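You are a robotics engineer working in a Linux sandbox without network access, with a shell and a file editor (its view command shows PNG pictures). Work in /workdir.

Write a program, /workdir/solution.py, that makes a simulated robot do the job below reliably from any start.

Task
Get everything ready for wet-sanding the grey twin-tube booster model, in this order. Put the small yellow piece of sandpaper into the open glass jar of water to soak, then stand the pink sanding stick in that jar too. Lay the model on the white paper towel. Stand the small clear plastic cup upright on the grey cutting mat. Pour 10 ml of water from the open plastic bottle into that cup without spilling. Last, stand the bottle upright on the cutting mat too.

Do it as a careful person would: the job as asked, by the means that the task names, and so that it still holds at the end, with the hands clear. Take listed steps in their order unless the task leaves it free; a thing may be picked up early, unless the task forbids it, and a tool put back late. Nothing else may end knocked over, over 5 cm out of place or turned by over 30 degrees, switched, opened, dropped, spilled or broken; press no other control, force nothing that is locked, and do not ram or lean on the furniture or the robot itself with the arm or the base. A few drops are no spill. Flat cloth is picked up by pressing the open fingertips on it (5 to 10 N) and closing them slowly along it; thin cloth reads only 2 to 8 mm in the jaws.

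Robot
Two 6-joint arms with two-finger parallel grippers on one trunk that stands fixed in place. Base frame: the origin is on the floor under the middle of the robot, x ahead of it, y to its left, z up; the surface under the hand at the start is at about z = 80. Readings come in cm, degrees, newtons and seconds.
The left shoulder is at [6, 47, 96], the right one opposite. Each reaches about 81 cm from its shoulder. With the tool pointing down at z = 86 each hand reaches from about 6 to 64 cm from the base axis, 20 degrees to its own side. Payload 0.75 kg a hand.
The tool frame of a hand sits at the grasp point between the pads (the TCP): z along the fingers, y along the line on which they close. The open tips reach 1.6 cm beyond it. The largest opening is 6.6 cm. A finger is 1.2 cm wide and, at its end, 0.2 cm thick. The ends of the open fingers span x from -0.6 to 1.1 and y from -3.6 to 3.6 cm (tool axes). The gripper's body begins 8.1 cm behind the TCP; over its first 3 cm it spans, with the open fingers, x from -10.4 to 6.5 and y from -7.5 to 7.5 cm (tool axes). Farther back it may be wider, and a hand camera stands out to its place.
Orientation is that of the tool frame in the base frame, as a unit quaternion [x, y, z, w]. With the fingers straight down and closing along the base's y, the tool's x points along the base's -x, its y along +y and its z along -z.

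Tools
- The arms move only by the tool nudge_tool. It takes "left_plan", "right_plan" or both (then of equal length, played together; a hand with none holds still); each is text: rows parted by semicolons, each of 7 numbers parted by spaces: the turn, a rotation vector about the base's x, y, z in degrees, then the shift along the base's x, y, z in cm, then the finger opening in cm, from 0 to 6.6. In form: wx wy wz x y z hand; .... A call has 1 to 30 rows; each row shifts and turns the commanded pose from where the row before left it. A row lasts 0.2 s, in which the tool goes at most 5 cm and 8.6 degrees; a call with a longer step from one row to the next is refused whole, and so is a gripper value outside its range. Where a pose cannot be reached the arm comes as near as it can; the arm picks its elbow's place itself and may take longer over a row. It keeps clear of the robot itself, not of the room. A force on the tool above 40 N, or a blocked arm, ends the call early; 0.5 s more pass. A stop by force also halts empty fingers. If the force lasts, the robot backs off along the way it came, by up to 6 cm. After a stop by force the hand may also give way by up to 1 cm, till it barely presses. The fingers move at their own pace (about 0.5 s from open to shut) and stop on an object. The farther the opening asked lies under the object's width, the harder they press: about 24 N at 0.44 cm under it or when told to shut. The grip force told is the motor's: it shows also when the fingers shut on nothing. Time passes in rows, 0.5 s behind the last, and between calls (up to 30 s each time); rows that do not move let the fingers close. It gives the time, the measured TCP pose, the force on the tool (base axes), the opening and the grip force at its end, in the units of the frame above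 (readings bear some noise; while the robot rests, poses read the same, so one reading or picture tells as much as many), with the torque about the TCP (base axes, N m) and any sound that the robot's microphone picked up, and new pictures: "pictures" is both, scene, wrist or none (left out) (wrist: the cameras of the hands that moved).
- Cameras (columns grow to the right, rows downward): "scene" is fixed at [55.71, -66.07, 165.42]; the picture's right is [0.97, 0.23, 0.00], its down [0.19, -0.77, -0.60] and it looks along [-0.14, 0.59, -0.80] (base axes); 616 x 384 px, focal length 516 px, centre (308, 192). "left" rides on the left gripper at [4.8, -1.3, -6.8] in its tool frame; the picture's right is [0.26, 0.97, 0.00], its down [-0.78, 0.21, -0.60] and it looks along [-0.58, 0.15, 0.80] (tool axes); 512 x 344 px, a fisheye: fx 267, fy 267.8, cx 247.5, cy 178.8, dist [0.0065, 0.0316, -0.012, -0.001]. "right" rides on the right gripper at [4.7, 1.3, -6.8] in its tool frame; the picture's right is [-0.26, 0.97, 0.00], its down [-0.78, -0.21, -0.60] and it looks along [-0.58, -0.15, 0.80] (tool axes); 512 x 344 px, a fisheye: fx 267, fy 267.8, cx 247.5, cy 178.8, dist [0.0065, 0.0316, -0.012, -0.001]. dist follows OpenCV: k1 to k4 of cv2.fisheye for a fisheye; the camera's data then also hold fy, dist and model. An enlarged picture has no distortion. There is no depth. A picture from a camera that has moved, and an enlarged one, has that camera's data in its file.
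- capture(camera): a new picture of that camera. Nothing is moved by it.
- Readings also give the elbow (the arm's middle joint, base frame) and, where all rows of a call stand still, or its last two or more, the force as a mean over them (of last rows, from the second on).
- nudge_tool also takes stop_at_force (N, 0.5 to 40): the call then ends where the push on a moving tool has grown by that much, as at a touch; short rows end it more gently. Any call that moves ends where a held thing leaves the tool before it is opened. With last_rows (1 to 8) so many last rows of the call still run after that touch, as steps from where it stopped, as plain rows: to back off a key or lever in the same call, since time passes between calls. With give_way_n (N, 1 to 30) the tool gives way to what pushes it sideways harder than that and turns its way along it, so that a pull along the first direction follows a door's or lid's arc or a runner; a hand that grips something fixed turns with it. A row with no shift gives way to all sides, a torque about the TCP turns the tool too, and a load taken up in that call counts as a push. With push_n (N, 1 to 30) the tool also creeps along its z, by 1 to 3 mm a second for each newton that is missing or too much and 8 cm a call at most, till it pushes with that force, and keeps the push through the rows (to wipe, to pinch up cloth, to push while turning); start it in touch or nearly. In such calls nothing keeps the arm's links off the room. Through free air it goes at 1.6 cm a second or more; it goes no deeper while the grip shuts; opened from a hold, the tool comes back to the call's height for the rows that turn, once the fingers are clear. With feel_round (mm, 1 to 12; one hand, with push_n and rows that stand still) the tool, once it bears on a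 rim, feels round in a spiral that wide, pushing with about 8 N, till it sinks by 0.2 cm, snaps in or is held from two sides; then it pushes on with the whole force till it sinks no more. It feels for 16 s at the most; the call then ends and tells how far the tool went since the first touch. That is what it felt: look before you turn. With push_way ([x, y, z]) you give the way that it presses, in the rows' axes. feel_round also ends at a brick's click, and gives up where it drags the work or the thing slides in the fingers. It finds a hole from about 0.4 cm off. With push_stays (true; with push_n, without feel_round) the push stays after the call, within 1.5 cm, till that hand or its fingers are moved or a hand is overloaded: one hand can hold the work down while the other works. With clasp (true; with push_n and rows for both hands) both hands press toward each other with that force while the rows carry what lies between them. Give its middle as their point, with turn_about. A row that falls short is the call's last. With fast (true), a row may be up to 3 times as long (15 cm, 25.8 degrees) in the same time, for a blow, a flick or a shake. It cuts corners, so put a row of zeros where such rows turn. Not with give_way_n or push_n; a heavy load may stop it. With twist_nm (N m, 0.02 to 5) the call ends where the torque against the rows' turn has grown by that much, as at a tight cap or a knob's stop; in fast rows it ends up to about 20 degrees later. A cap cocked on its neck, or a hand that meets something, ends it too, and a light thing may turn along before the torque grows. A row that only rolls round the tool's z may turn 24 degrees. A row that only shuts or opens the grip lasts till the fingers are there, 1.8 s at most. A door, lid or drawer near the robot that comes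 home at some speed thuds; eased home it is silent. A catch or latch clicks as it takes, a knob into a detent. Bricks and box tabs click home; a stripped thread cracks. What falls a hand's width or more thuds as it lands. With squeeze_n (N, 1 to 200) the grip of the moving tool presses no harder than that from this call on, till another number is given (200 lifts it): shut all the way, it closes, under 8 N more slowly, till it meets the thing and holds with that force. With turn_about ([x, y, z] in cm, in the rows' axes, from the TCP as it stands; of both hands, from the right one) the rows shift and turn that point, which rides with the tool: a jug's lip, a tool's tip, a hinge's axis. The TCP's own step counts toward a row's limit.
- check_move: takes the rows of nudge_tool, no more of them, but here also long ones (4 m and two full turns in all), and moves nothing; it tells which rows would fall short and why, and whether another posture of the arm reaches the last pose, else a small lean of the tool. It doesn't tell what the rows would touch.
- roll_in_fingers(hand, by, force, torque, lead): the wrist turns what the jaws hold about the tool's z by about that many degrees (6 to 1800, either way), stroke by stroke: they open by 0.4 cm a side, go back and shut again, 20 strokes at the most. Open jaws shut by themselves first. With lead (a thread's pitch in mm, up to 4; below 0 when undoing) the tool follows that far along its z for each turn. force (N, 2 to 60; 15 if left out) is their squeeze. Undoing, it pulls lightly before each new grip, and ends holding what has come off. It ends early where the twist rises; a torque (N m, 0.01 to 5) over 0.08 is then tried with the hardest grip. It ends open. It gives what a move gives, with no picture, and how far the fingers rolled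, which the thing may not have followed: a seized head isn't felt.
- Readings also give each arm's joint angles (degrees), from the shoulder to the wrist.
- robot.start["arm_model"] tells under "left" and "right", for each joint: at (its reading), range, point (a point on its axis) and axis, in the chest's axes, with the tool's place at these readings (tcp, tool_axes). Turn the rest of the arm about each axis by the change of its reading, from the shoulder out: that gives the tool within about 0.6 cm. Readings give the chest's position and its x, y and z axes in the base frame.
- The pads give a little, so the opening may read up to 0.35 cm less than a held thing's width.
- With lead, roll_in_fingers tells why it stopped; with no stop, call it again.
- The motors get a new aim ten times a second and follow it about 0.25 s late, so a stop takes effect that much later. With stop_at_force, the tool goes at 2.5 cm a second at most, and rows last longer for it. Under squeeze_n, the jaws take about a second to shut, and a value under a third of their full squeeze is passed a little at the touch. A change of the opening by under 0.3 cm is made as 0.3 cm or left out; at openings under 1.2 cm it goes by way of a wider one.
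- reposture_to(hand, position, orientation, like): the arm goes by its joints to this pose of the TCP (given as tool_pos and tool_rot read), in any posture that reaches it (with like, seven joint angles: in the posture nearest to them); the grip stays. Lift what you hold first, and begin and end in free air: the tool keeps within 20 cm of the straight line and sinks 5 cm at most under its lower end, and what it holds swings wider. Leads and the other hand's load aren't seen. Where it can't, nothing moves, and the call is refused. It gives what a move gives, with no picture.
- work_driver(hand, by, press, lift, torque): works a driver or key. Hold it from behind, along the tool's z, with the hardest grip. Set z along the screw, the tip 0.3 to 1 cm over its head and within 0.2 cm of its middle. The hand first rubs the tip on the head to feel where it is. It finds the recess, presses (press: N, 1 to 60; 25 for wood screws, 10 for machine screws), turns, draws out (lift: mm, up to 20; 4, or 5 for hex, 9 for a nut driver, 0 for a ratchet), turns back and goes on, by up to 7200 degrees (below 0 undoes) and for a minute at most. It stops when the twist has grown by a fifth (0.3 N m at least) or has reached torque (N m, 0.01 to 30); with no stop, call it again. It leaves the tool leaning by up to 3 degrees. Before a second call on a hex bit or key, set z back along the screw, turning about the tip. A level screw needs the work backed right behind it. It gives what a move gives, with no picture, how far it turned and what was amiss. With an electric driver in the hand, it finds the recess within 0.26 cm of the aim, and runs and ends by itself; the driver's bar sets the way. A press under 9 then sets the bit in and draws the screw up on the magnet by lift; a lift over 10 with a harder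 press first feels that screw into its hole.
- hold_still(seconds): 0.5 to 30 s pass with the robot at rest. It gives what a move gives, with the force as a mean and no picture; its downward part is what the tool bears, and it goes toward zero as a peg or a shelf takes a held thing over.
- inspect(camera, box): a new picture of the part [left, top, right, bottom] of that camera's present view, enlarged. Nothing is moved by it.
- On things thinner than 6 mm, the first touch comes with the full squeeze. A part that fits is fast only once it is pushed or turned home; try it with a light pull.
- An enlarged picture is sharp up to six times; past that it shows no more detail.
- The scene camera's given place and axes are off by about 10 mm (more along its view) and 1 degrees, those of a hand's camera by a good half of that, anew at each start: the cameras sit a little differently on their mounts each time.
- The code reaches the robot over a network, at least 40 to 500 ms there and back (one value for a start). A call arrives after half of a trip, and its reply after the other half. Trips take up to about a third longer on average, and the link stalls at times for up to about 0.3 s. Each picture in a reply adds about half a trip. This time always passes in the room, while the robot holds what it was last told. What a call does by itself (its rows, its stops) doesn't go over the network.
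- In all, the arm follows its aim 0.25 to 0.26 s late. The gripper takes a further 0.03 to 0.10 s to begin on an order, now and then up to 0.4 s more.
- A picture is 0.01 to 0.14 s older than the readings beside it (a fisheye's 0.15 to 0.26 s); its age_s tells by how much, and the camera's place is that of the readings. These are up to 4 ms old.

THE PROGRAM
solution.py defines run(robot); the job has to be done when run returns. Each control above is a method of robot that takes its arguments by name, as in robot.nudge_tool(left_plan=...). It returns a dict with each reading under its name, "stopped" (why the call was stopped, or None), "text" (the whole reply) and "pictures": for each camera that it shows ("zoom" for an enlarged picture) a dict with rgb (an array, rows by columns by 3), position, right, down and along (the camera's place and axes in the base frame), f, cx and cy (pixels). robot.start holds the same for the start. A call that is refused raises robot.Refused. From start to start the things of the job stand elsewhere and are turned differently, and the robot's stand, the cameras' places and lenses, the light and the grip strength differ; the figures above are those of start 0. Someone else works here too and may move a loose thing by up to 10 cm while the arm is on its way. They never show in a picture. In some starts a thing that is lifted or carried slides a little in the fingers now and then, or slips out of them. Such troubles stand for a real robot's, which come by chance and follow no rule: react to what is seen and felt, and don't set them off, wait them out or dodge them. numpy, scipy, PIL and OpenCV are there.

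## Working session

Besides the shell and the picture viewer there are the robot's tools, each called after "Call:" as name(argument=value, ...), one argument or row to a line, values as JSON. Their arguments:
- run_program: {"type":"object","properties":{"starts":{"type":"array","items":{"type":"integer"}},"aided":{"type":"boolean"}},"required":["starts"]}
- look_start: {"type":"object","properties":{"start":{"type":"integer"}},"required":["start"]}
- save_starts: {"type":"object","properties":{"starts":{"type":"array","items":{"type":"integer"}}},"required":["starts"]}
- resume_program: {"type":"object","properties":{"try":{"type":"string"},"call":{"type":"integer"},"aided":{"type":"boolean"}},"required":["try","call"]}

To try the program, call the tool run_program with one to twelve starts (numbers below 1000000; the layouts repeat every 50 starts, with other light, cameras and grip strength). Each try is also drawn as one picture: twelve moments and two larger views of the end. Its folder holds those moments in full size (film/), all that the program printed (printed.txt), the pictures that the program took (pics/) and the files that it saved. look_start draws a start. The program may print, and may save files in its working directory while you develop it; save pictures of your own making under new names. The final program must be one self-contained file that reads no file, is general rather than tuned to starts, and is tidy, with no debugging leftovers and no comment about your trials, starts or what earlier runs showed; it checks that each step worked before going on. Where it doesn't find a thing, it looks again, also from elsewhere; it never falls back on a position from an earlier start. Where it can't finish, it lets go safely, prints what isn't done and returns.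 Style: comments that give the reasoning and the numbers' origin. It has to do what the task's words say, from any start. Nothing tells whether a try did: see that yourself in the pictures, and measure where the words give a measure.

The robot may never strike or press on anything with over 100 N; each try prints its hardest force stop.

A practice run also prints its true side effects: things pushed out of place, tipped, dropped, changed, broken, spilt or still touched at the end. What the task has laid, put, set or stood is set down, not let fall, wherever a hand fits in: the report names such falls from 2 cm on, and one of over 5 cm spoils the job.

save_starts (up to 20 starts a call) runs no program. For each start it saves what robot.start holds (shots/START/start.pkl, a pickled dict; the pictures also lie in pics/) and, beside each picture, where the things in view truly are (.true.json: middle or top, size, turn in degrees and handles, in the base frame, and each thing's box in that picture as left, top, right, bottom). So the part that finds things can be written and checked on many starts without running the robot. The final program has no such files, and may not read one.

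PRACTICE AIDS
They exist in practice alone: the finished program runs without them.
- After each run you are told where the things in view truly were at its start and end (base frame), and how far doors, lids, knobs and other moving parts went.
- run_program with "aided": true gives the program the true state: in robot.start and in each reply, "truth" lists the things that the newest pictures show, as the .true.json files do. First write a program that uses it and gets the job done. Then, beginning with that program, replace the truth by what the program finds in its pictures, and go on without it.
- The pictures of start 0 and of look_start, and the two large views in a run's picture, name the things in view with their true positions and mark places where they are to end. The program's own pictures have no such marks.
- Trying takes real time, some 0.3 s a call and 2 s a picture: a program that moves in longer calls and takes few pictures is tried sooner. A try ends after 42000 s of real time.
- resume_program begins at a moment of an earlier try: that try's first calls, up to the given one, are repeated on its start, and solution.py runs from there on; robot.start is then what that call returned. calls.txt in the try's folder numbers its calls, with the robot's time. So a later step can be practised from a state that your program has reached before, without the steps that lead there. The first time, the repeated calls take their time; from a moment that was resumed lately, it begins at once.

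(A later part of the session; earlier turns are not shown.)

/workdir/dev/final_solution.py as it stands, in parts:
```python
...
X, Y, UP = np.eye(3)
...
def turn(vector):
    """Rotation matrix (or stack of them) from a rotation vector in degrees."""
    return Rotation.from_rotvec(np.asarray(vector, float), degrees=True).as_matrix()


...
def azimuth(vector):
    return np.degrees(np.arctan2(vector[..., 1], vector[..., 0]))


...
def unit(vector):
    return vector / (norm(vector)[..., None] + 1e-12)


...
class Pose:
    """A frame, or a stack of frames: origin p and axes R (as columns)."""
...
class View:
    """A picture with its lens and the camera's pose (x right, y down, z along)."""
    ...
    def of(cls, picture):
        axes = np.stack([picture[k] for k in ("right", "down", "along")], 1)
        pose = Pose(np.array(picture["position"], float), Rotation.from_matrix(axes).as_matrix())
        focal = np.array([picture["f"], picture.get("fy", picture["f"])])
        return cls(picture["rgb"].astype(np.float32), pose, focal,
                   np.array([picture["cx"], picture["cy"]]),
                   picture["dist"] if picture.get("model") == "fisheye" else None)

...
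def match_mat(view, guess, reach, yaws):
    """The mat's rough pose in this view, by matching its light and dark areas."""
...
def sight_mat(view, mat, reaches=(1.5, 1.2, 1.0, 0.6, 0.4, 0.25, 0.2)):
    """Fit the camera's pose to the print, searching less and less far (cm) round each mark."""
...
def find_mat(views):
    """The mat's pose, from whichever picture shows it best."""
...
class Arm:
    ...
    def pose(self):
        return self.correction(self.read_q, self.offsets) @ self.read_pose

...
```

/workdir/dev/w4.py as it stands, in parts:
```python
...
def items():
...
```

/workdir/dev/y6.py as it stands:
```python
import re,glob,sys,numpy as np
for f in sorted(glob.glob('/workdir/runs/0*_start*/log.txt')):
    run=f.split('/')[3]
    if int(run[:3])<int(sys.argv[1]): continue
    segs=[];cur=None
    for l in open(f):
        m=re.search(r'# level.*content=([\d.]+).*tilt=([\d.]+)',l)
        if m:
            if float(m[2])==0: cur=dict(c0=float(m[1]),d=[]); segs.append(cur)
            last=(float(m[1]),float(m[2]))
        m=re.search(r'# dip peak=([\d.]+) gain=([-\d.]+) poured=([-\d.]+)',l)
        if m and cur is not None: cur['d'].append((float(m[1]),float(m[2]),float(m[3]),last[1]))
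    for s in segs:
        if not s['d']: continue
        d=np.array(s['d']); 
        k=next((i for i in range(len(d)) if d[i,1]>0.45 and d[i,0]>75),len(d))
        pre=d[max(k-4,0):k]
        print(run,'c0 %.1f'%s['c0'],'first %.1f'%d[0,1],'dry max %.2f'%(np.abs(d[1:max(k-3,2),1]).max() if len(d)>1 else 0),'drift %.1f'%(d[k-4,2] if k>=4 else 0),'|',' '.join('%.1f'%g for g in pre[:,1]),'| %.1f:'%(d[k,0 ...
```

```bash
cd /workdir; cat src/f_bench.py; python3 dev/y6.py 47
```

```text
# ---------------------------------------------------------------- robot and bench together

# Looks at the mat that between them tell all joint offsets apart (picked for the least variance):
# waist turn from the mat's direction, reach, the fingers' azimuth from the arm's, their lean, roll.
CALIBRATION_LOOKS = [(-12, 48, 40, 20, 100), (12, 58, 40, 40, 100), (12, 58, 0, 40, 60),
                     (12, 38, -40, 40, -100), (0, 58, -40, 40, -150), (-12, 58, 40, 40, -20)]
BENCH, SCENE = "bench", "scene"
CLUTTER = 1.4       # the small tools that lie about are no higher than this
IMPOSSIBLE = -8     # worths below this mark what cannot be done
HIGH = TABLE + 25  # at this tool height the whole hand clears the 16 cm bottle, even uncalibrated


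def best_option(comfort, cost):
    """Index and worth of the best option."""
    worth = np.where(comfort > 0, comfort - cost, IMPOSSIBLE - 1)
    return worth.argmax(), worth.max()


def clearance(bodies, obstacle):
    """For each body in a stack (all as points), its distance from the obstacle; infinite beyond 6 cm."""
    return cKDTree(obstacle.reshape(-1, 3)).query(bodies, distance_upper_bound=6)[0].min(1)


class Bench:
    def __init__(self, robot):
        self.robot = robot
        self.left, self.right = self.arms = Arm(robot, "left"), Arm(robot, "right")
        self.scene = View.of(robot.start["pictures"]["scene"])
        self.things = {}  # by name, where each was last seen or set down
        self.mat = find_mat([View.of(picture) for picture in robot.start["pictures"].values()])

    def other(self, arm):
        return self.right if arm is self.left else self.left

    def parked(self, arm):
        """A posture high up at the arm's own side, out of everything's way."""
        return arm.solve(Pose(np.array([18, 33 * arm.outward, HIGH + 11]), leaning(-56 * arm.outward, 30)))

    # -- calibration

    def calibrate(self):
        """Find the joint offsets, the cameras' true poses and the mat's, from pictures of the mat."""
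        for arm in self.arms:
            arm.reposture(arm.solve(self.raised(arm, arm.pose, HIGH + 3)))
            arm.follow([arm.q, self.parked(arm)], pace=1.3)
        looks = []
        for arm in self.arms:
            inward, to_mat = -arm.outward, azimuth(self.mat.p - arm.shoulder)
            for waist, reach, aside, lean, roll in CALIBRATION_LOOKS:
                toward = to_mat + inward * waist
                pose = Pose(at_height(arm.shoulder, HIGH) + reach * heading(toward),
                            leaning(toward + inward * aside, lean, inward * roll))
                arm.follow([arm.q, arm.solve(pose)], pace=1.3)
                view = arm.picture()
                looks.append([arm, arm.read_q, view, seek_mat(view, self.mat)])
            arm.follow([arm.q, self.parked(arm)], pace=1.3)
        # What the first fit tells helps to make out the mat in the pictures that were left.
        for _ in range(2):
            self.fit_arms([look for look in looks if look[3].good])
            for look in looks:
                if not look[3].good:
                    look[3] = seek_mat(look[0].true_view(look[2], look[1]), self.mat)
        error = self.fit_arms([look for look in looks if look[3].good])
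        counts = [sum(look[0] is arm and look[3].good for look in looks) for arm in self.arms]
        print(f"calibrated on {counts[0]} + {counts[1]} pictures, to {error:.2f} px")
        if min(counts) < 4 or error > 1.5:
            raise Trouble("the pictures of the mat were not good enough to calibrate the arms")
        self.fit_scene_camera()

    def fit_arms(self, looks):
        start = np.r_[self.mat.p[:2], MAT_TOP, azimuth(self.mat.R[:, 0])]
        # Spreads as given: a few degrees a joint, half a degree and half a cm at a camera's mount.
        spread = np.r_[[2.5] * 6, [0.55] * 6, [2.5] * 6, [0.55] * 6, 5, 5, 0.1, 5]

        def misfit(x):
            from_base, parts = flat_pose(*start + x[24:]).inverse(), [x / spread]
            for arm, read_q, view, sight in looks:
                own = x[:12] if arm is self.left else x[12:24]
                parts.append(sight.misfit(from_base @ arm.correction(read_q, own[:6]) @ view.pose
                                          @ small_pose(own[6:])) / 2)
            return np.concatenate(parts)

        fit = least_squares(misfit, np.zeros(28))
        self.left.offsets, self.left.mount, self.right.offsets, self.right.mount = fit.x[:24].reshape(4, 6)
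        self.mat = flat_pose(*start + fit.x[24:])
        return 2 * np.sqrt(np.sum(fit.fun[28:] ** 2) / max(len(fit.fun) - 28, 1))

    def fit_scene_camera(self):
        """Its given pose is 1 cm and 1 degree off. If it does not see the mat well, it is done without."""
        picture = self.robot.capture(camera="scene")["pictures"]["scene"]
        rough = seek_mat(View.of(picture), self.mat)
        if not rough.good:
            self.scene = None
            return
        self.scene = replace(self.scene, pose=self.mat @ rough.view.pose)
        sights = [sight_mat(half, self.mat, (0.3, 0.15)) for side in (-1, 1)
                  for half in self.close_ups(self.mat.p + side * 11 * self.mat.R[:, 1], 15, [SCENE])]
        fit = least_squares(lambda x: np.concatenate([s.misfit(rough.view.pose @ small_pose(x))
                                                      for s in sights + [rough]]), np.zeros(6))
        self.scene = replace(self.scene, pose=self.mat @ rough.view.pose @ small_pose(fit.x))

    # -- pictures

    def close_ups(self, point, radius, cameras):
        """Enlarged pictures of a ball round a point, from those of these cameras that have it in view."""
        views = []
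        for camera in cameras:
            whole = self.scene if camera is SCENE else replace(camera.lens, pose=camera.pose @ camera.camera)
            if whole is None or not whole.inside(whole.pixel(point), -15):
                continue
            sight = unit(point - whole.pose.p)
            across = unit(np.cross(whole.pose.R.T[:2], sight))
            pixels, size = whole.pixel(point + radius * np.vstack([across, -across])), whole.rgb.shape[1::-1]
            low, high = np.clip(pixels.min(0), 0, size), np.clip(pixels.max(0), 0, size)
            if (high - low).min() >= 16:
                reply = self.robot.inspect(camera="scene" if camera is SCENE else camera.side,
                                           box=[int(v) for v in (*low, *high)])
                view = View.of(reply["pictures"]["zoom"])
                views.append(replace(view, pose=whole.pose) if camera is SCENE else camera.true_view(view))
        return views

    def viewpoint(self, arm, points, slant, preference=None, sweep=()):
        """A posture from which the arm's camera sees these points from above, aimed at the first; or None.

        The line of sight is to lie about that far from the vertical. preference(bearing) gives the cost of each
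        azimuth of the camera from there. Arm and line of sight keep clear of the other arm, also in the postures
        of its sweep.
        """
        way, lean, roll, ahead, distance = combinations(range(0, 360, 15), range(0, 81, 10), range(0, 360, 20),
                                                        (18, 32, 46), (22, 27, 33))
        axes = leaning(way, lean, roll)
        sight = (axes @ spin(1, -ahead))[..., 2]  # the camera looks toward the tool's -x
        poses = Pose(points[0] - distance[:, None] * sight - axes @ arm.camera.p, axes)
        reached = arm.ease(arm.solve(poses)) > 3
        poses, sight, distance = poses[reached], sight[reached], distance[reached]
        if not reached.any():
            return None
        postures = arm.solve(poses)
        askew = np.abs(np.degrees(np.arccos(-sight[:, 2])) - slant) / 25
        cost = (askew + askew ** 4 + (distance - 22) / 40 + 3 * (1 - arm.sees(poses, points))
                + np.abs(postures - arm.q).max(1) / 400 + (preference(azimuth(-sight)) if preference else 0))
        some = np.argsort(cost)[:1500]
        comfort = self.comfort(arm, [(poses[some], WIDE_OPEN, None, ())])
        other, free = self.other(arm), comfort > 0
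        others, tried = np.array([other.q, *sweep]), some[free]
        lines = points[0] - (distance[:, None] * sight)[tried, None] * np.linspace(0.2, 1, 12)[:, None]
        gaps = np.minimum(clearance(arm.outline(postures[tried]), other.outline(others)) - 2.5,
                          clearance(lines, other.body(others)) - 1.5)
        comfort[free] = np.minimum(comfort[free], gaps / 3)
        k, worth = best_option(comfort, cost[some])
        return postures[some[k]] if worth > IMPOSSIBLE else None

    # -- keeping clear

    def room(self, arm, q, opening, load=None, handled=()):
        """Least distance from the arm and its load (points in the tool frame) to the bench and all on it.

        Fingers and load may touch what is named as handled.
        """
        tool = arm.tool(q)
        front, back = tool.place(finger_points(opening)), arm.body(q)
        if load is not None:
            front = np.concatenate([front, tool.place(load)], -2)
        both = np.concatenate([front, back], -2)
        gaps = [(back if BENCH in handled else both)[..., 2].min(-1) - TABLE - CLUTTER + 1]
        gaps += [thing.distance(back if name in handled else both).min(-1) for name, thing in self.things.items()]
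        gaps += [part.distance(both).min(-1) for part in (STAND, ARM_BASE.at(flat_pose(*arm.shoulder[:2], TABLE)))]
        return np.min(gaps, 0)

    def comfort(self, arm, stages):
        """For stacks of tool poses that are to follow each other: 1 where all have room and reach to spare,
        0 or less where one touches or cannot be reached. A stage is (poses, opening, load, handled).
        """
        postures = [arm.solve(stage[0]) for stage in stages]
        ease = np.min([arm.ease(q) for q in postures], 0)
        # A thing never sits in the fingers quite as planned: once it is held, 4 degrees of the margin may be used.
        score = np.maximum(ease / 10, (ease + 4) / 50) if arm.held else ease / 10
        score[(np.abs(np.diff(postures, axis=0)) > 70).any((0, 2))] = -1  # a joint would have to go right round
        for q, (_, opening, load, handled) in zip(postures, stages):
            for some in np.array_split(np.flatnonzero(score > 0), 1 + len(score) // 500):
                room = self.room(arm, q[some], opening, load, handled)
                score[some] = np.minimum(score[some], (room - 0.2) / 1.8)
        return np.minimum(score, 1)

    def raised(self, arm, pose, height):
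        """The pose lifted to a height, and drawn toward the shoulder as far as the reach asks."""
        if height <= pose.p[2]:
            return pose
        inward = unit(at_height(arm.shoulder - pose.p, 0))
        for draw in range(0, 30, 2):
            lifted = Pose(at_height(pose.p, height) + draw * inward, pose.R)
            if arm.ease(arm.solve(lifted)) > min(2, arm.ease(arm.solve(pose)) - 1):
                break
        return lifted

    def spare(self, arm, path):
        """By how much a path of joint angles keeps more than its margin to everything; -inf if it is no way."""
        ease, other = arm.ease(path), self.other(arm)
        if ease.min() < min(0, ease[0], ease[-1]) - 3 or np.abs(np.diff(path, axis=0)).max() > 20:
            return -np.inf
        # The arm cuts corners by a centimetre or two; near the ends it goes slowly and needs less.
        room = np.minimum(self.room(arm, path, arm.opening, arm.held and arm.held.points),
                          clearance(arm.outline(path), other.outline(other.q)) - 1.5)
        gone = np.r_[0, np.cumsum(norm(np.diff(arm.tool(path).p, axis=0)))]
        margin = np.minimum(np.minimum(room[0] + 0.12 * gone, room[-1] + 0.12 * (gone[-1] - gone)) - 0.4, 2.5)
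        return (room - margin).min() if (room > np.minimum(margin, 0.3)).all() else -np.inf

    def route(self, arm, start, goal, lowest, upright=False):
        """The lowest way up, across and down (as joint angles) that keeps a margin to everything; or None.

        Where something overhangs one of its ends, as the leaning stick may, it takes a step aside there.
        """
        def ascent(end, aside, height):
            via = end.shifted(aside)
            top = self.raised(arm, via, height)
            return top, np.vstack([arm.solve(end.toward(via, 1.5)), arm.solve(via.toward(top, 1.5))])

        ends, best = [arm.tool(start), arm.tool(goal)], (-np.inf, None)
        steps = 6 * heading(np.arange(0, 360, 45)) + 2 * UP
        for asides in [(0, 0)] + [pair for step in steps for pair in ((step, 0), (0, step))]:
            for height in np.arange(max(lowest, min(end.p[2] for end in ends)), HIGH + 20, 3):
                (up, rise), (over, descent) = (ascent(end, aside, height) for end, aside in zip(ends, asides))
                across = arm.solve(up.toward(over, 1.5)) if upright else np.linspace(rise[-1], descent[-1], 30)
                path = np.vstack([rise, across, descent[::-1]])
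                best = max(best, (self.spare(arm, path), path), key=lambda item: item[0])
                if best[0] >= 0:
                    break
            if best[0] > -0.7:
                break
        return best[1]

    def travel(self, arm, goal, lowest=HIGH - 3, upright=False, pace=1.2):
        path = self.route(arm, arm.q, arm.solve(goal) if isinstance(goal, Pose) else goal, lowest, upright)
        if path is None:
            raise Blocked(f"the {arm.side} arm has no free way")
        arm.follow(path, pace)

    def park(self, arm):
        if np.abs(arm.q - self.parked(arm)).max() > 5:
            self.travel(arm, self.parked(arm), pace=1.4)
            arm.extra_lead /= 2  # it was learnt in another posture

    def park_both(self):
        for arm in self.arms:
            self.park(arm)


047_start210 c0 10.3 first 0.4 dry max 0.27 drift -0.0 | -0.0 -0.0 -0.0 0.4 | 88.6: 3.7 1.0 1.6 -0.1 2.7 | end 9.3 depth 4.1
047_start250 c0 10.2 first -0.0 dry max 0.56 drift 0.0 | -0.0 -0.2 0.0 0.2 | 85.5: 3.0 1.8 1.8 0.3 1.3 1.6 | end 9.8 depth 5.1
047_start253 c0 10.1 first -0.1 dry max 0.50 drift 0.1 | 0.1 -0.0 -0.1 0.1 | 89.6: 1.9 1.5 0.5 3.1 0.2 1.9 0.8 | end 10.0 depth 5.3
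047_start257 c0 9.9 first 0.4 dry max 0.23 drift 0.0 | -0.0 0.0 -1.1 0.3 | 87.6: 1.9 -0.8 0.1 1.4 1.1 2.5 1.7 1.7 2.1 | end 10.6 depth 5.2
047_start265 c0 10.2 first 0.5 dry max 0.35 drift 0.3 | 0.3 -0.1 0.1 0.0 | 84.5: 2.5 0.2 -0.8 2.5 0.1 1.3 0.5 1.6 2.2 | end 10.1 depth 5.1
047_start266 c0 10.5 first -0.0 dry max 0.52 drift -0.0 | 0.0 -0.0 0.1 0.3 | 86.6: 0.9 2.2 0.7 1.4 2.0 0.2 1.5 1.0 | end 10.3 depth 4.8
047_start268 c0 10.1 first -0.0 dry max 0.25 drift 0.1 | 0.1 0.0 0.0 -0.1 | 86.6: 4.3 1.4 0.5 1.6 1.5 0.5 | end 9.7 depth 3.9
047_start270 c0 10.0 first -0.3 dry max 0.40 drift 0.1 | -0.0 -0.0 0.0 -0.0 | 87.6: 1.4 2.8 1.6 0.9 1.3 0.6 1.8 | end 10.3 depth 5.3
047_start275 c0 10.3 first 0.4 dry max 0.59 drift 0.3 | 0.1 -0.0 0.1 0.2 | 88.6: 3.6 -1.1 2.1 2.1 0.1 1.3 0.8 0.3 | end 9.5 depth 3.8
047_start277 c0 9.7 first 0.5 dry max 0.23 drift -0.0 | -0.0 0.0 0.0 0.0 | 89.6: 3.4 0.7 2.5 0.2 1.6 0.6 1.8 | end 10.8 depth 5.0
047_start283 c0 10.4 first 0.3 dry max 0.40 drift 0.1 | -0.0 0.0 -0.3 0.4 | 90.6: 3.6 1.6 1.9 0.7 -0.3 1.6 0.9 | end 10.0 depth 3.9
```

```bash
cd /workdir/runs/047_start273/pics; python3 - <<'EOF'
import cv2,numpy as np
L=[cv2.imread(f'{n}_left.png') for n in ('008','010','013','016','019','022')]
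im=np.vstack([np.hstack(L[:3]),np.hstack(L[3:])]); cv2.imwrite('/workdir/dev/m.png',im)
EOF
grep -h "calibrated on" /workdir/runs/0[34]*/log.txt | awk '{print $4,$5,$6}' | sort | uniq -c
```

```text
      1 2 + 6
      2 4 + 6
      2 5 + 5
     41 5 + 6
     38 6 + 6
```

View /workdir/dev/m.png

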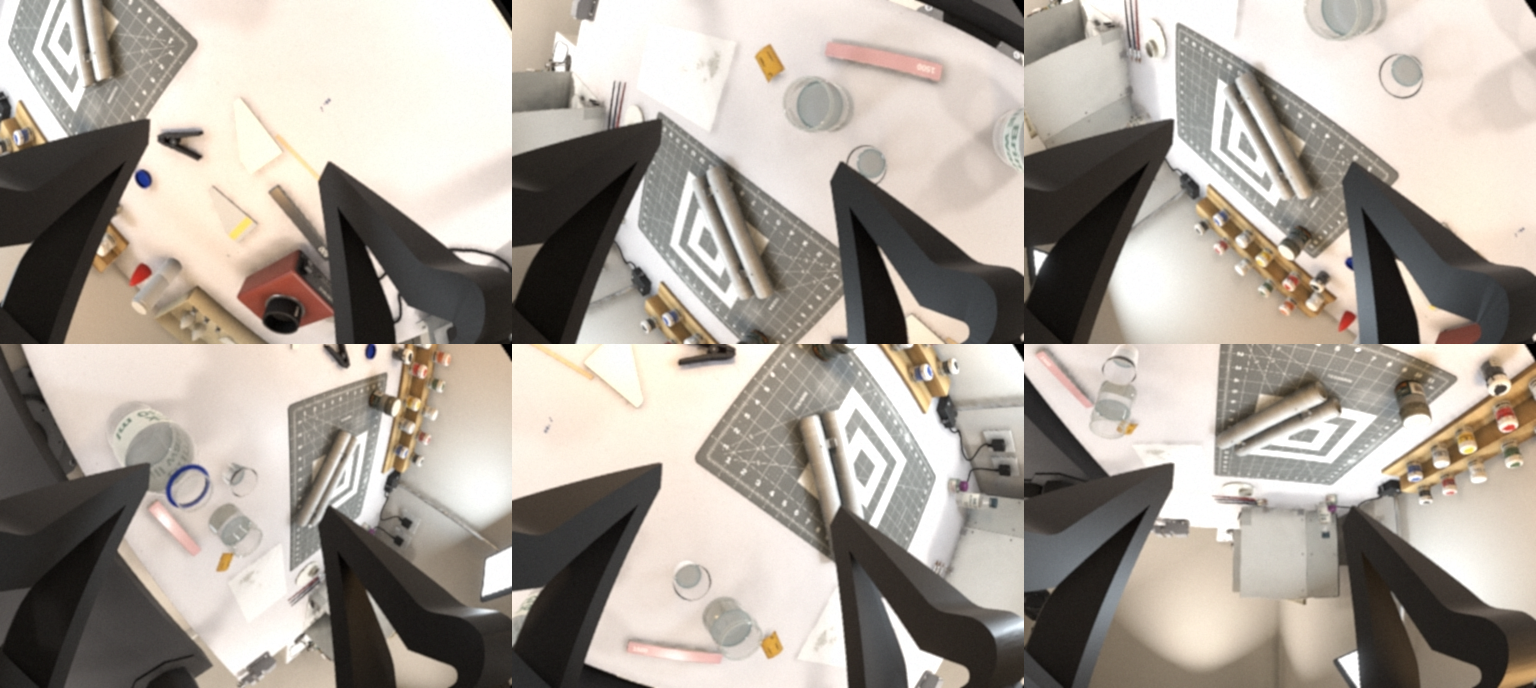

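```bash
cd /workdir/dev; cat nv.py | head -50; cat ../runs/047_start273/pics/010_left.json; sed -n 95,238p ../src/a_head.py
```

```text
"""show noted views with the fitted outlines: nv.py RUN_START 'python filter on n' cols width"""
from harness import *; from plot import grid
import sys
def read(run):
    d=glob.glob('/workdir/runs/'+run.replace('_','_start'))[0]; out=[]
    with open(d+'/notes.pkl','rb') as f:
        while True:
            try: n=pickle.load(f)
            except EOFError: return out
            n['dir']=d; out.append(n)
import functools
@functools.lru_cache(None)
def files(d):
    calls=[int(l.split()[0]) for l in open(d+'/log.txt') if ' inspect ' in l and l[0].isdigit()]
    return dict(zip(['%03d_zoom'%c for c in calls],sorted(glob.glob(d+'/pics/*_zoom.png'))[-len(calls):]))
def views(n):
    return [replace(v,rgb=cv2.imread(files(n['dir'])[v.rgb])[...,::-1].astype(np.float32)) if isinstance(v.rgb,str) else v for v in n.get('views',[])]
def bgr(v): return np.ascontiguousarray(np.clip(v.rgb,0,255).astype(np.uint8)[...,::-1])
def draw(im,v,pts,col=(0,0,255),r=1.2):
    for u in v.pixel(np.asarray(pts).reshape(-1,3)):
        if abs(u).max()<5000: cv2.circle(im,(int(round(u[0]*8)),int(round(u[1]*8))),int(r*8),col,-1,cv2.LINE_AA,3)
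    return im
def fresh(t):
    return [k for k in KINDS if k.name==t.name and k.size==t.size][0].at(t.pose)
def outline(t): return t.pose.place(np.vstack([e.points for e in fresh(t).outline]))
def tile(im,text,W):
    h,w=im.shape[:2]; s=min(W/w,W*.75/h); im=cv2.resize(im,None,fx=s,fy=s,interpolation=cv2.INTER_AREA); o=np.zeros((int(W*.75)+1,W+1,3),np.uint8); o[:im.shape[0],:im.shape[1]]=im
    cv2.putText(o,text,(4,14),0,.45,(0,0,255),1); return o
def picture(n,v,W,marks=True):
    im=bgr(v)
    for k,c in (('stayed',(0,200,0)),('moved',(0,0,255))):
        if k in n and marks: draw(im,v,outline(n[k][0]),c)
    if 'spots' in n and marks: draw(im,v,n['spots'],(255,0,0),.7)
    return tile(im,'%s %d %s %s'%(n['dir'].split('start')[1],n['call'],n['tag'],n.get('name','')[-6:]),W)
if __name__=='__main__':
    cols,W=int(sys.argv[3]),int(sys.argv[4]); ims=[]
    for run in sys.argv[1].split(','):
        for n in read(run):
            if eval(sys.argv[2],dict(norm=norm,tag=n['tag'],name=n.get('name',''),call=n['call'],n=n)): ims+=[picture(n,v,W,len(sys.argv)<6) for v in views(n)]
    print(len(ims)); cv2.imwrite('/workdir/dev/m.png',grid(ims[:24],cols))
{"position": [31.57, 0.45, 111.26], "right": [-0.2977, 0.7568, -0.5819], "down": [0.8247, 0.5109, 0.2423], "along": [0.4807, -0.4079, -0.7763], "f": 267.0, "cx": 247.5, "cy": 178.8, "fy": 267.8, "dist": [0.0065, 0.0316, -0.012, -0.001], "model": "fisheye", "age_s": 0.222}def combinations(*choices):
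    """One array per choice, together running through all their combinations."""
    return np.array(list(itertools.product(*choices)), float).T


@dataclass
class Pose:
    """A frame, or a stack of frames: origin p and axes R (as columns)."""
    p: np.ndarray
    R: np.ndarray

    def __matmul__(self, other):
        return Pose(self.p + (self.R @ other.p[..., None])[..., 0], self.R @ other.R)

    def __getitem__(self, index):
        return Pose(self.p[index], self.R[index])

    def inverse(self):
        back = np.swapaxes(self.R, -1, -2)
        return Pose(-(back @ self.p[..., None])[..., 0], back)

    def place(self, points):
        """Points given in this frame, in the base frame."""
        return points @ np.swapaxes(self.R, -1, -2) + self.p[..., None, :]

    def shifted(self, shift):
        return Pose(self.p + shift, self.R)

    def backed(self, distance):
        """Drawn back along the fingers."""
        return Pose(self.p - self.R[..., 2] * distance, self.R)

    def toward(self, goal, step=1.0, angle_step=3.0):
        """Poses along the straight line to the goal, both ends included."""
        angle = turn_vector(goal.R @ self.R.T)
        count = int(max(norm(goal.p - self.p) / step, norm(angle) / angle_step)) + 2
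        share = np.linspace(0, 1, count)[:, None]
        return Pose(self.p + share * (goal.p - self.p), turn(share * angle) @ self.R)


def small_pose(six):
    """Pose from a rotation vector and a shift."""
    return Pose(np.array(six[3:6], float), turn(six[:3]))


def flat_pose(x, y, z, yaw=0.0):
    x, y, z, yaw = np.broadcast_arrays(x, y, z, yaw)
    return Pose(np.stack([x, y, z], -1).astype(float), spin(2, yaw))


# ---------------------------------------------------------------- pictures

@dataclass
class View:
    """A picture with its lens and the camera's pose (x right, y down, z along)."""
    rgb: np.ndarray
    pose: Pose
    focal: np.ndarray
    centre: np.ndarray
    fisheye: np.ndarray = None

    @classmethod
    def of(cls, picture):
        axes = np.stack([picture[k] for k in ("right", "down", "along")], 1)
        pose = Pose(np.array(picture["position"], float), Rotation.from_matrix(axes).as_matrix())
        focal = np.array([picture["f"], picture.get("fy", picture["f"])])
        return cls(picture["rgb"].astype(np.float32), pose, focal,
                   np.array([picture["cx"], picture["cy"]]),
                   picture["dist"] if picture.get("model") == "fisheye" else None)

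    @property
    def grey(self):
        return cv2.cvtColor(self.rgb, cv2.COLOR_RGB2GRAY)

    def pixel(self, points):
        return self.project((points - self.pose.p) @ self.pose.R)

    def project(self, local):
        across, depth = local[..., :2], local[..., 2:]
        if self.fisheye is None:
            return across / np.maximum(depth, 1e-3) * self.focal + self.centre
        radius = norm(across)[..., None] + 1e-9
        angle = np.minimum(np.arctan2(radius, depth), 1.6)
        bent = angle * np.polyval([*self.fisheye[::-1], 1], angle ** 2)
        return across / radius * bent * self.focal + self.centre

    def inside(self, pixels, border=3):
        size = np.array(self.rgb.shape[1::-1])
        return ((pixels >= border) & (pixels < size - 1 - border)).all(-1)

    def sample(self, image, points):
        """The image at a 2-d array of 3-d points; 0 outside the picture."""
        pixels = np.clip(self.pixel(points), -9, 9999).astype(np.float32)
        return cv2.remap(image, pixels[..., 0], pixels[..., 1], cv2.INTER_LINEAR)

    def silhouette(self, points):
        """The pixels that a convex body with these points covers."""
        mask = np.zeros(self.rgb.shape[:2], np.uint8)
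        if ((points - self.pose.p) @ self.pose.R[:, 2] > 1).all():
            cv2.fillConvexPoly(mask, cv2.convexHull(self.pixel(points).round().astype(np.int32)), 1)
        return mask > 0

    def without(self, things):
        """The picture with these things blanked out."""
        rgb = self.rgb.copy()
        for thing in things:
            rgb[self.silhouette(thing.points)] = np.nan
        return replace(self, rgb=rgb)


def plane_grid(half_x, half_y, cell):
    """Points of a level grid round the origin, indexed [x, y]."""
    xs, ys = (np.arange(-round(h / cell), round(h / cell) + 1) * cell for h in (half_x, half_y))
    return np.stack(np.meshgrid(xs, ys, [0.0], indexing="ij"), -1)[:, :, 0]


def blur(image, sigma):
    return cv2.GaussianBlur(image, (0, 0), sigma)


def peak(values):
    """Fractional index and height of each row's largest inner value."""
    j = values[:, 1:-1].argmax(1) + 1
    before, top, after = (values[np.arange(len(j)), j + k] for k in (-1, 0, 1))
    return j + np.clip((before - after) / np.minimum(2 * (before - 2 * top + after), -1e-6), -0.5, 0.5), top


def crossings(view, points, normals, tangents):
    """For points on outlines: pixel, direction across the outline there, pixels per cm that way."""
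    pixels = view.pixel(points)
    along = unit(view.pixel(points + 0.02 * tangents) - pixels)
    across = along[:, ::-1] * [1, -1]
    scale = ((view.pixel(points + 0.02 * normals) - pixels) * across).sum(1) / 0.02
    return pixels, across * np.where(scale < 0, -1, 1)[:, None], np.abs(scale)


def profiles(image, pixels, across, offsets, width=1.5):
    """The image across each outline point at these pixel offsets, averaged a little along it."""
    spots = pixels[:, None] + offsets[..., None] * across[:, None]
    along = (across[:, ::-1] * [1, -1])[:, None]
    return sum(map_coordinates(image, np.moveaxis(spots + k * along, -1, 0)[::-1], order=1, mode="nearest")
               for k in (-width, 0, width)) / 3
```

```bash
cd /workdir/dev; cat ../src/c_arm.py; ls ../runs/047_start273; head -20 ../runs/047_start273/calls.txt | cut -c1-250
```

```text
# ---------------------------------------------------------------- one arm

JOINTS = [0, 1, 3, 4, 5, 6]  # the third of the seven read joints is fixed
WIDE_OPEN = 6.6
TIP = 1.6  # the fingertips' reach beyond the TCP
# A finger's cross-sections, measured on pictures of the hand: tool z, the inner and the outer face
# from the pad's plane, least and greatest x.
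FINGER = np.array([[-6, 0.5, 2.8, -3.2, 3.0], [-4, 0.5, 2.5, -2.2, 2.4], [-2, 0.1, 1.7, -1.4, 1.7],
                   [0, 0.0, 0.9, -0.5, 1.2], [TIP, 0.0, 0.2, 0.0, 0.8]])
# The boxes behind the fingers, likewise: the rail, the block on its side, the camera, the wrist.
HAND_BOXES = [[(-3.3, 3), (-7.5, 7.5), (-10.8, -7)], [(-11.2, -4), (-2.4, 2.4), (-13.7, -9.5)],
              [(4, 6.5), (-2.6, 2.6), (-9.3, -7)], [(-2.6, 2.6), (-2.6, 2.6), (-22, -11)]]
FOREARM_RADIUS = 3.5


def box_points(ranges, spacing=2.0):
    return combinations(*(np.linspace(a, b, int((b - a) / spacing) + 2) for a, b in ranges)).T


def finger_points(opening):
    heights = np.linspace(-6, TIP, 9)
    sections = np.array([np.interp(heights, FINGER[:, 0], column) for column in FINGER.T]).T
    return np.array([(x, side * (opening / 2 + y), z) for z, inner, outer, low, high in sections
                     for side in (-1, 1) for y in (inner, outer) for x in (low, (low + high) / 2, high)])


HAND_POINTS = np.vstack([box_points(box) for box in HAND_BOXES])


class Arm:
    """Kinematics, calibration and motion of one arm.

    Joint angles here are the true ones (reading plus calibrated offset), with the left arm's mirrored
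    signs undone: waist, shoulder, elbow, forearm roll, wrist bend, tool roll.
    """

    def __init__(self, robot, side):
        self.robot, self.side = robot, side
        model = robot.start["arm_model"][side]
        self.outward = 1 if side == "left" else -1
        self.signs = np.array([-self.outward, 1, 1, -self.outward, 1, -self.outward])
        shoulder, elbow, wrist = np.array(model["point"])[[1, 3, 5]]
        self.shoulder = shoulder + np.round(robot.start["chest position"], 1)
        self.lengths = norm(np.diff([shoulder, elbow, wrist, model["tcp"]], axis=0))
        self.crook = np.degrees(np.arccos(unit(elbow - shoulder)[2])) - model["at"][1]
        self.limits = np.array(model["range"])[JOINTS]
        self.offsets = np.zeros(6)  # true joint angles less their readings
        self.mount = np.zeros(6)    # the hand camera's true pose in its given one
        self.extra_lead = np.zeros((2, 6))  # learnt on the way, see leads()
        self.opening = WIDE_OPEN
        self.held = None            # the thing in the fingers, posed in the tool frame
        self.read(robot.start)
        self.aim = self.q - self.offsets
        self.lens = View.of(robot.start["pictures"][side])
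        self.camera = self.read_pose.inverse() @ self.lens.pose  # in the tool frame
        self.unhidden = np.ones(self.lens.rgb.shape[:2], np.uint8)  # the pixels that open fingers leave free
        fingers = finger_points(WIDE_OPEN)
        for finger in (fingers[fingers[:, 1] < 0], fingers[fingers[:, 1] > 0]):
            pixels = self.lens.pixel(self.read_pose.place(finger)).round().astype(np.int32)
            cv2.fillConvexPoly(self.unhidden, cv2.convexHull(pixels), 0)

    # -- kinematics

    def links(self, q):
        """Elbow, wrist and tool pose for joint angles (or a stack of them)."""
        waist = spin(2, q[..., 0])
        upper, fore = waist @ spin(1, q[..., 1] + self.crook), waist @ spin(1, q[..., 1] + q[..., 2])
        axes = fore @ spin(2, q[..., 3]) @ spin(1, q[..., 4]) @ spin(2, q[..., 5])
        elbow = self.shoulder + self.lengths[0] * upper[..., 2]
        wrist = elbow + self.lengths[1] * fore[..., 2]
        return elbow, wrist, Pose(wrist + self.lengths[2] * axes[..., 2], axes)

    def tool(self, q):
        return self.links(q)[2]

    def solve(self, pose):
        """Joint angles for a tool pose (or a stack), elbow up and wrist bend positive; NaN out of reach."""
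        upper, fore, hand = self.lengths
        wrist = pose.p - hand * pose.R[..., 2] - self.shoulder
        cosine = (norm(wrist) ** 2 - upper ** 2 - fore ** 2) / (2 * upper * fore)
        bend = np.arccos(np.where(np.abs(cosine) <= 1, cosine, np.nan))
        rise = (np.arctan2(norm(wrist[..., :2]), wrist[..., 2])
                - np.arctan2(fore * np.sin(bend), upper + fore * np.cos(bend)))
        waist, pitch, shoulder = azimuth(wrist), np.degrees(rise + bend), np.degrees(rise) - self.crook
        rest = np.swapaxes(spin(2, waist) @ spin(1, pitch), -1, -2) @ pose.R
        return np.stack([waist, shoulder, pitch - shoulder, azimuth(rest[..., 2]),
                         np.degrees(np.arccos(np.clip(rest[..., 2, 2], -1, 1))),
                         np.degrees(np.arctan2(rest[..., 2, 1], -rest[..., 2, 0]))], -1)

    def ease(self, q):
        """Degrees to the nearest joint limit, stretched elbow or straight wrist; below 0 is no use.

        Near the last two, small tool moves need big joint moves and friction reads as a large force.
        A limit does no harm till it is met, so the way to it counts half, less 5 degrees for leads and trims.
        """
        read = q - self.offsets
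        room = (np.minimum(read - self.limits[:, 0], self.limits[:, 1] - read).min(-1) - 5) / 2
        return np.nan_to_num(np.minimum(room, np.minimum(q[..., 2] - self.crook - 26, q[..., 4] - 11)), nan=-99)

    def body(self, q):
        """Points on the hand behind the fingers and on the forearm's underside and flanks."""
        elbow, wrist, tool = self.links(q)
        spine = elbow[..., None, :] + np.linspace(0.2, 1, 9)[:, None] * (wrist - elbow)[..., None, :]
        aside = unit(np.cross(wrist - elbow, UP))[..., None, :]
        return np.concatenate([tool.place(HAND_POINTS)]
                              + [spine + FOREARM_RADIUS * way for way in (aside, -aside, -UP)], -2)

    def outline(self, q):
        """Points on hand, fingers, forearm and load, for one posture or a stack."""
        tool = self.tool(q)
        parts = [self.body(q), tool.place(finger_points(WIDE_OPEN))]
        return np.concatenate(parts + ([tool.place(self.held.points)] if self.held else []), -2)

    def sees(self, poses, points):
        """For each tool pose, the share of the points that its camera would show."""
        pixels = self.lens.project((poses @ self.camera).inverse().place(points))
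        return cv2.remap(self.unhidden, pixels.astype(np.float32), None, cv2.INTER_NEAREST).mean(1)

    # -- readings

    def read(self, reply):
        self.read_q = np.array(reply[self.side + "_joint angles"])[JOINTS] * self.signs
        self.read_pose = Pose(np.array(reply[self.side + "_tool_pos"]),
                              Rotation.from_quat(reply[self.side + "_tool_rot"]).as_matrix())
        self.width = reply[self.side + "_gripper_width"]

    def correction(self, read_q, offsets):
        """The rigid move from where the hand is read to where it truly is."""
        return self.tool(read_q + offsets) @ self.tool(read_q).inverse()

    @property
    def pose(self):
        return self.correction(self.read_q, self.offsets) @ self.read_pose

    @property
    def hold(self):
        """The tool's pose in the frame of the thing that it holds."""
        return self.held.pose.inverse()

    @property
    def load(self):
        """The held thing, posed in the base frame."""
        return self.held.at(self.pose @ self.held.pose)

    @property
    def q(self):
        """True joint angles. They are read to 0.1 degrees only; the finer tool position trims them."""
        trim = np.linalg.lstsq(self.jacobian(self.read_q)[:3], self.read_pose.p - self.tool(self.read_q).p,
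                               rcond=None)[0]
        return self.read_q + self.offsets + trim

    def jacobian(self, q):
        """Tool shift (cm) and turn (degrees) for one degree of each joint."""
        here, there = self.tool(q), self.tool(q + 0.01 * np.eye(6))
        return np.hstack([there.p - here.p, turn_vector(there.R @ here.R.T)]).T / 0.01

    def true_view(self, view, read_q=None):
        """A picture of the hand camera, posed as the calibration says."""
        correction = self.correction(self.read_q if read_q is None else read_q, self.offsets)
        return replace(view, pose=correction @ view.pose @ small_pose(self.mount))

    # -- motion

    def send(self, aims, **options):
        """Play these joint aims, one a row, as the tool steps that nudge_tool takes."""
        poses = self.tool(np.vstack([self.aim, aims]))
        rows = []
        for k in range(len(aims)):
            step = np.r_[turn_vector(poses.R[k + 1] @ poses.R[k].T), poses.p[k + 1] - poses.p[k]]
            parts = int(max(norm(step[:3]) / 8.4, norm(step[3:]) / 4.9)) + 1  # a row's limits
            rows += [" ".join(f"{v:.4f}" for v in (*step / parts, self.opening))] * parts
        calls = -(-len(rows) // 30)
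        for chunk in np.array_split(rows, calls):
            reply = self.robot.nudge_tool(**{self.side + "_plan": "; ".join(chunk)}, **options)
            self.read(reply)
            if reply["stopped"]:
                self.aim = self.q - self.offsets
                raise Trouble(f"the {self.side} arm was stopped: {reply['stopped']}")
        self.aim = aims[-1]
        return reply

    def leads(self, q):
        """How far the aim must lead each joint to move it down (first row) or up its scale.

        Measured over many moves. Friction grows with the load, so lifting the shoulder takes a lead in
        proportion to the hand's reach, while in lowering it friction and weight cancel.
        """
        _, wrist, tool = self.links(q)
        reach = norm(((wrist + tool.p) / 2 - self.shoulder)[:2])
        return self.extra_lead + [[-0.2, -0.053 * reach, -1.05, -0.25, -0.3, -0.25],
                                  [0.2, 0.0, 0.25, 0.25, 0.25, 0.25]]

    def follow(self, path, pace=1.0, free=True, **options):
        """Move along a path of joint angles, leading each joint by its dead band.

        At pace 1 a row goes 3 cm or 6 degrees. In free air the miss at the end corrects the leads, but by
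        no more than friction varies: a hand that was held up would wind them up without end.
        """
        start, each = self.q, np.arange(6)
        path = np.vstack([start, path[1:]])
        shifts = norm(np.diff(self.tool(path).p, axis=0))
        clock = np.r_[0, np.cumsum(np.maximum(shifts / 3, np.abs(np.diff(path, axis=0)).max(1) / 6) + 1e-6)]
        # Set off and arrive gently, so that water does not slop and nothing overshoots.
        share = np.linspace(0, 1, int(1.4 * clock[-1] / pace) + 2)
        share -= 0.1 * np.sin(2 * np.pi * share)
        wanted = np.stack([np.interp(share * clock[-1], clock, joint) for joint in path.T], 1)
        lead, stuck, aims = self.aim - (start - self.offsets), start, []
        moved, rising = np.zeros(6, bool), np.zeros(6, int)
        for q in wanted[1:]:
            moves = np.abs(q - stuck) > 0.05
            moved, rising = moved | moves, np.where(moves, q > stuck, rising)
            stuck = np.where(moves, q, stuck)
            aims.append(q - self.offsets + np.where(moved, self.leads(q)[rising, each], lead))
        reply = self.send(np.array(aims), **options)
        if free:
            self.extra_lead[rising, each] += 0.5 * np.clip(wanted[-1] - self.q, -1.0, 1.0) * moved
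            self.extra_lead = np.clip(self.extra_lead, -0.7, 0.7)
        return reply

    def line(self, goal, pace=1.0, **options):
        """Move the tool straight to a pose."""
        path = self.solve(self.pose.toward(goal))
        if np.isnan(path).any() or np.abs(np.diff(path, axis=0)).max() > 25:
            raise Blocked(f"the {self.side} arm cannot go straight on from here")
        return self.follow(path, pace, **options)

    def settle(self, goal, within=0.1, tries=6):
        """Trim the tool onto a pose that it is already near; the miss that remains is returned."""
        for _ in range(tries):
            if norm(goal.p - self.pose.p) < within and norm(turn_vector(goal.R @ self.pose.R.T)) < 12 * within:
                break
            self.line(goal)
        return norm(goal.p - self.pose.p)

    def grip(self, opening, rows=3, **options):
        self.opening = opening
        self.send(np.tile(self.aim, (rows, 1)), **options)
        return self.width

    def reposture(self, q):
        """Go to a posture by the joints. That also makes the commanded pose known exactly."""
        aim = q - self.offsets
        goal = self.tool(aim)
        like = np.zeros(7)
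        like[JOINTS] = aim * self.signs
        try:
            self.read(self.robot.reposture_to(hand=self.side, position=goal.p.tolist(), like=like.tolist(),
                                              orientation=Rotation.from_matrix(goal.R).as_quat().tolist()))
        except self.robot.Refused as refusal:
            raise Trouble(f"the {self.side} arm cannot change its posture: {refusal}") from refusal
        self.aim = aim

    def rest(self, **options):
        """Let the arm come to rest, as a picture lags the readings."""
        return self.send(self.aim[None], **options)

    def picture(self):
        return View.of(self.rest(pictures="wrist")["pictures"][self.side])


calls.txt
film
film.png
log.txt
notes.pkl
pics
printed.txt
solution.py
1 2.0 s reposture_to
2 5.6 s nudge_tool
3 6.6 s reposture_to
4 10.2 s nudge_tool
5 14.2 s nudge_tool
6 15.2 s nudge_tool
7 18.7 s nudge_tool
8 19.7 s nudge_tool
9 22.0 s nudge_tool
10 22.9 s nudge_tool
11 29.0 s nudge_tool
12 30.0 s nudge_tool
13 34.1 s nudge_tool
14 35.1 s nudge_tool
15 40.2 s nudge_tool
16 41.2 s nudge_tool
17 46.5 s nudge_tool
18 51.3 s nudge_tool
19 52.3 s nudge_tool
20 55.2 s nudge_tool
```

```bash
cd /workdir/dev; export OMP_NUM_THREADS=1; cat > c1.py <<'EOF'
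"""calibration pictures of a run, offline"""
from harness import *
import json,sys,core
def load(path):
    d=json.load(open(path[:-4]+'.json')); d={k:(np.array(v) if isinstance(v,list) else v) for k,v in d.items()}; d['rgb']=cv2.imread(path)[...,::-1]; return View.of(d)
def pics(run):
    d='/workdir/runs/'+run.replace('_','_start')+'/pics/'
    start=[load(d+f'000_{c}.png') for c in ('scene','left','right')]
    return start,[load(p) for side in ('left','right') for p in sorted(glob.glob(d+f'*_{side}.png'))[1:7]]
if __name__=='__main__':
  for run in sys.argv[1].split(','):
    start,looks=pics(run); mat=find_mat(start); print(run,mat.p,azimuth(mat.R[:,0]))
    for k,view in enumerate(looks):
        level = unit(np.cross(mat.p - view.pose.p, UP)); o=[]
        for nod in (0,-3,3,-6,6):
            nodded = replace(view, pose=Pose(view.pose.p, turn(nod * level) @ view.pose.R))
            s=sight_mat(nodded, match_mat(nodded, mat, 10, range(-9, 10, 3))); o.append('%4d %.2f'%(len(s.points),s.share))
            if s.good: break
        print(k,' | '.join(o))
EOF
python3 c1.py 047_273,047_257
```

```text
047_273 [ 68.5 -21.   80.2] 0.0
0  224 0.75 |  118 0.47 |  108 0.44 |   45 0.23 |   80 0.36
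1  371 0.91
2  185 0.53 |  324 0.81
3  249 0.78 |  249 0.78 |  119 0.43 |   96 0.43 |   71 0.38
4  330 0.78 |  330 0.78 |  330 0.78 |  130 0.38 |   85 0.36
5  340 0.78 |  114 0.38 |  155 0.41 |   93 0.39 |   90 0.33
6  315 0.95
7  376 0.92
8  350 0.90
9  329 0.82
10  472 0.93
11  254 0.89
047_257 [ 68.  -19.   80.2] 0.0
0  276 0.93
1  393 0.88
2  368 0.86
3  248 0.78 |  248 0.78 |   90 0.40 |  100 0.39 |   56 0.30
4  386 0.90
5  393 0.86
6  309 0.98
7  434 0.93
8  390 0.89
9  364 0.89
10  507 0.94
11  284 0.90
```

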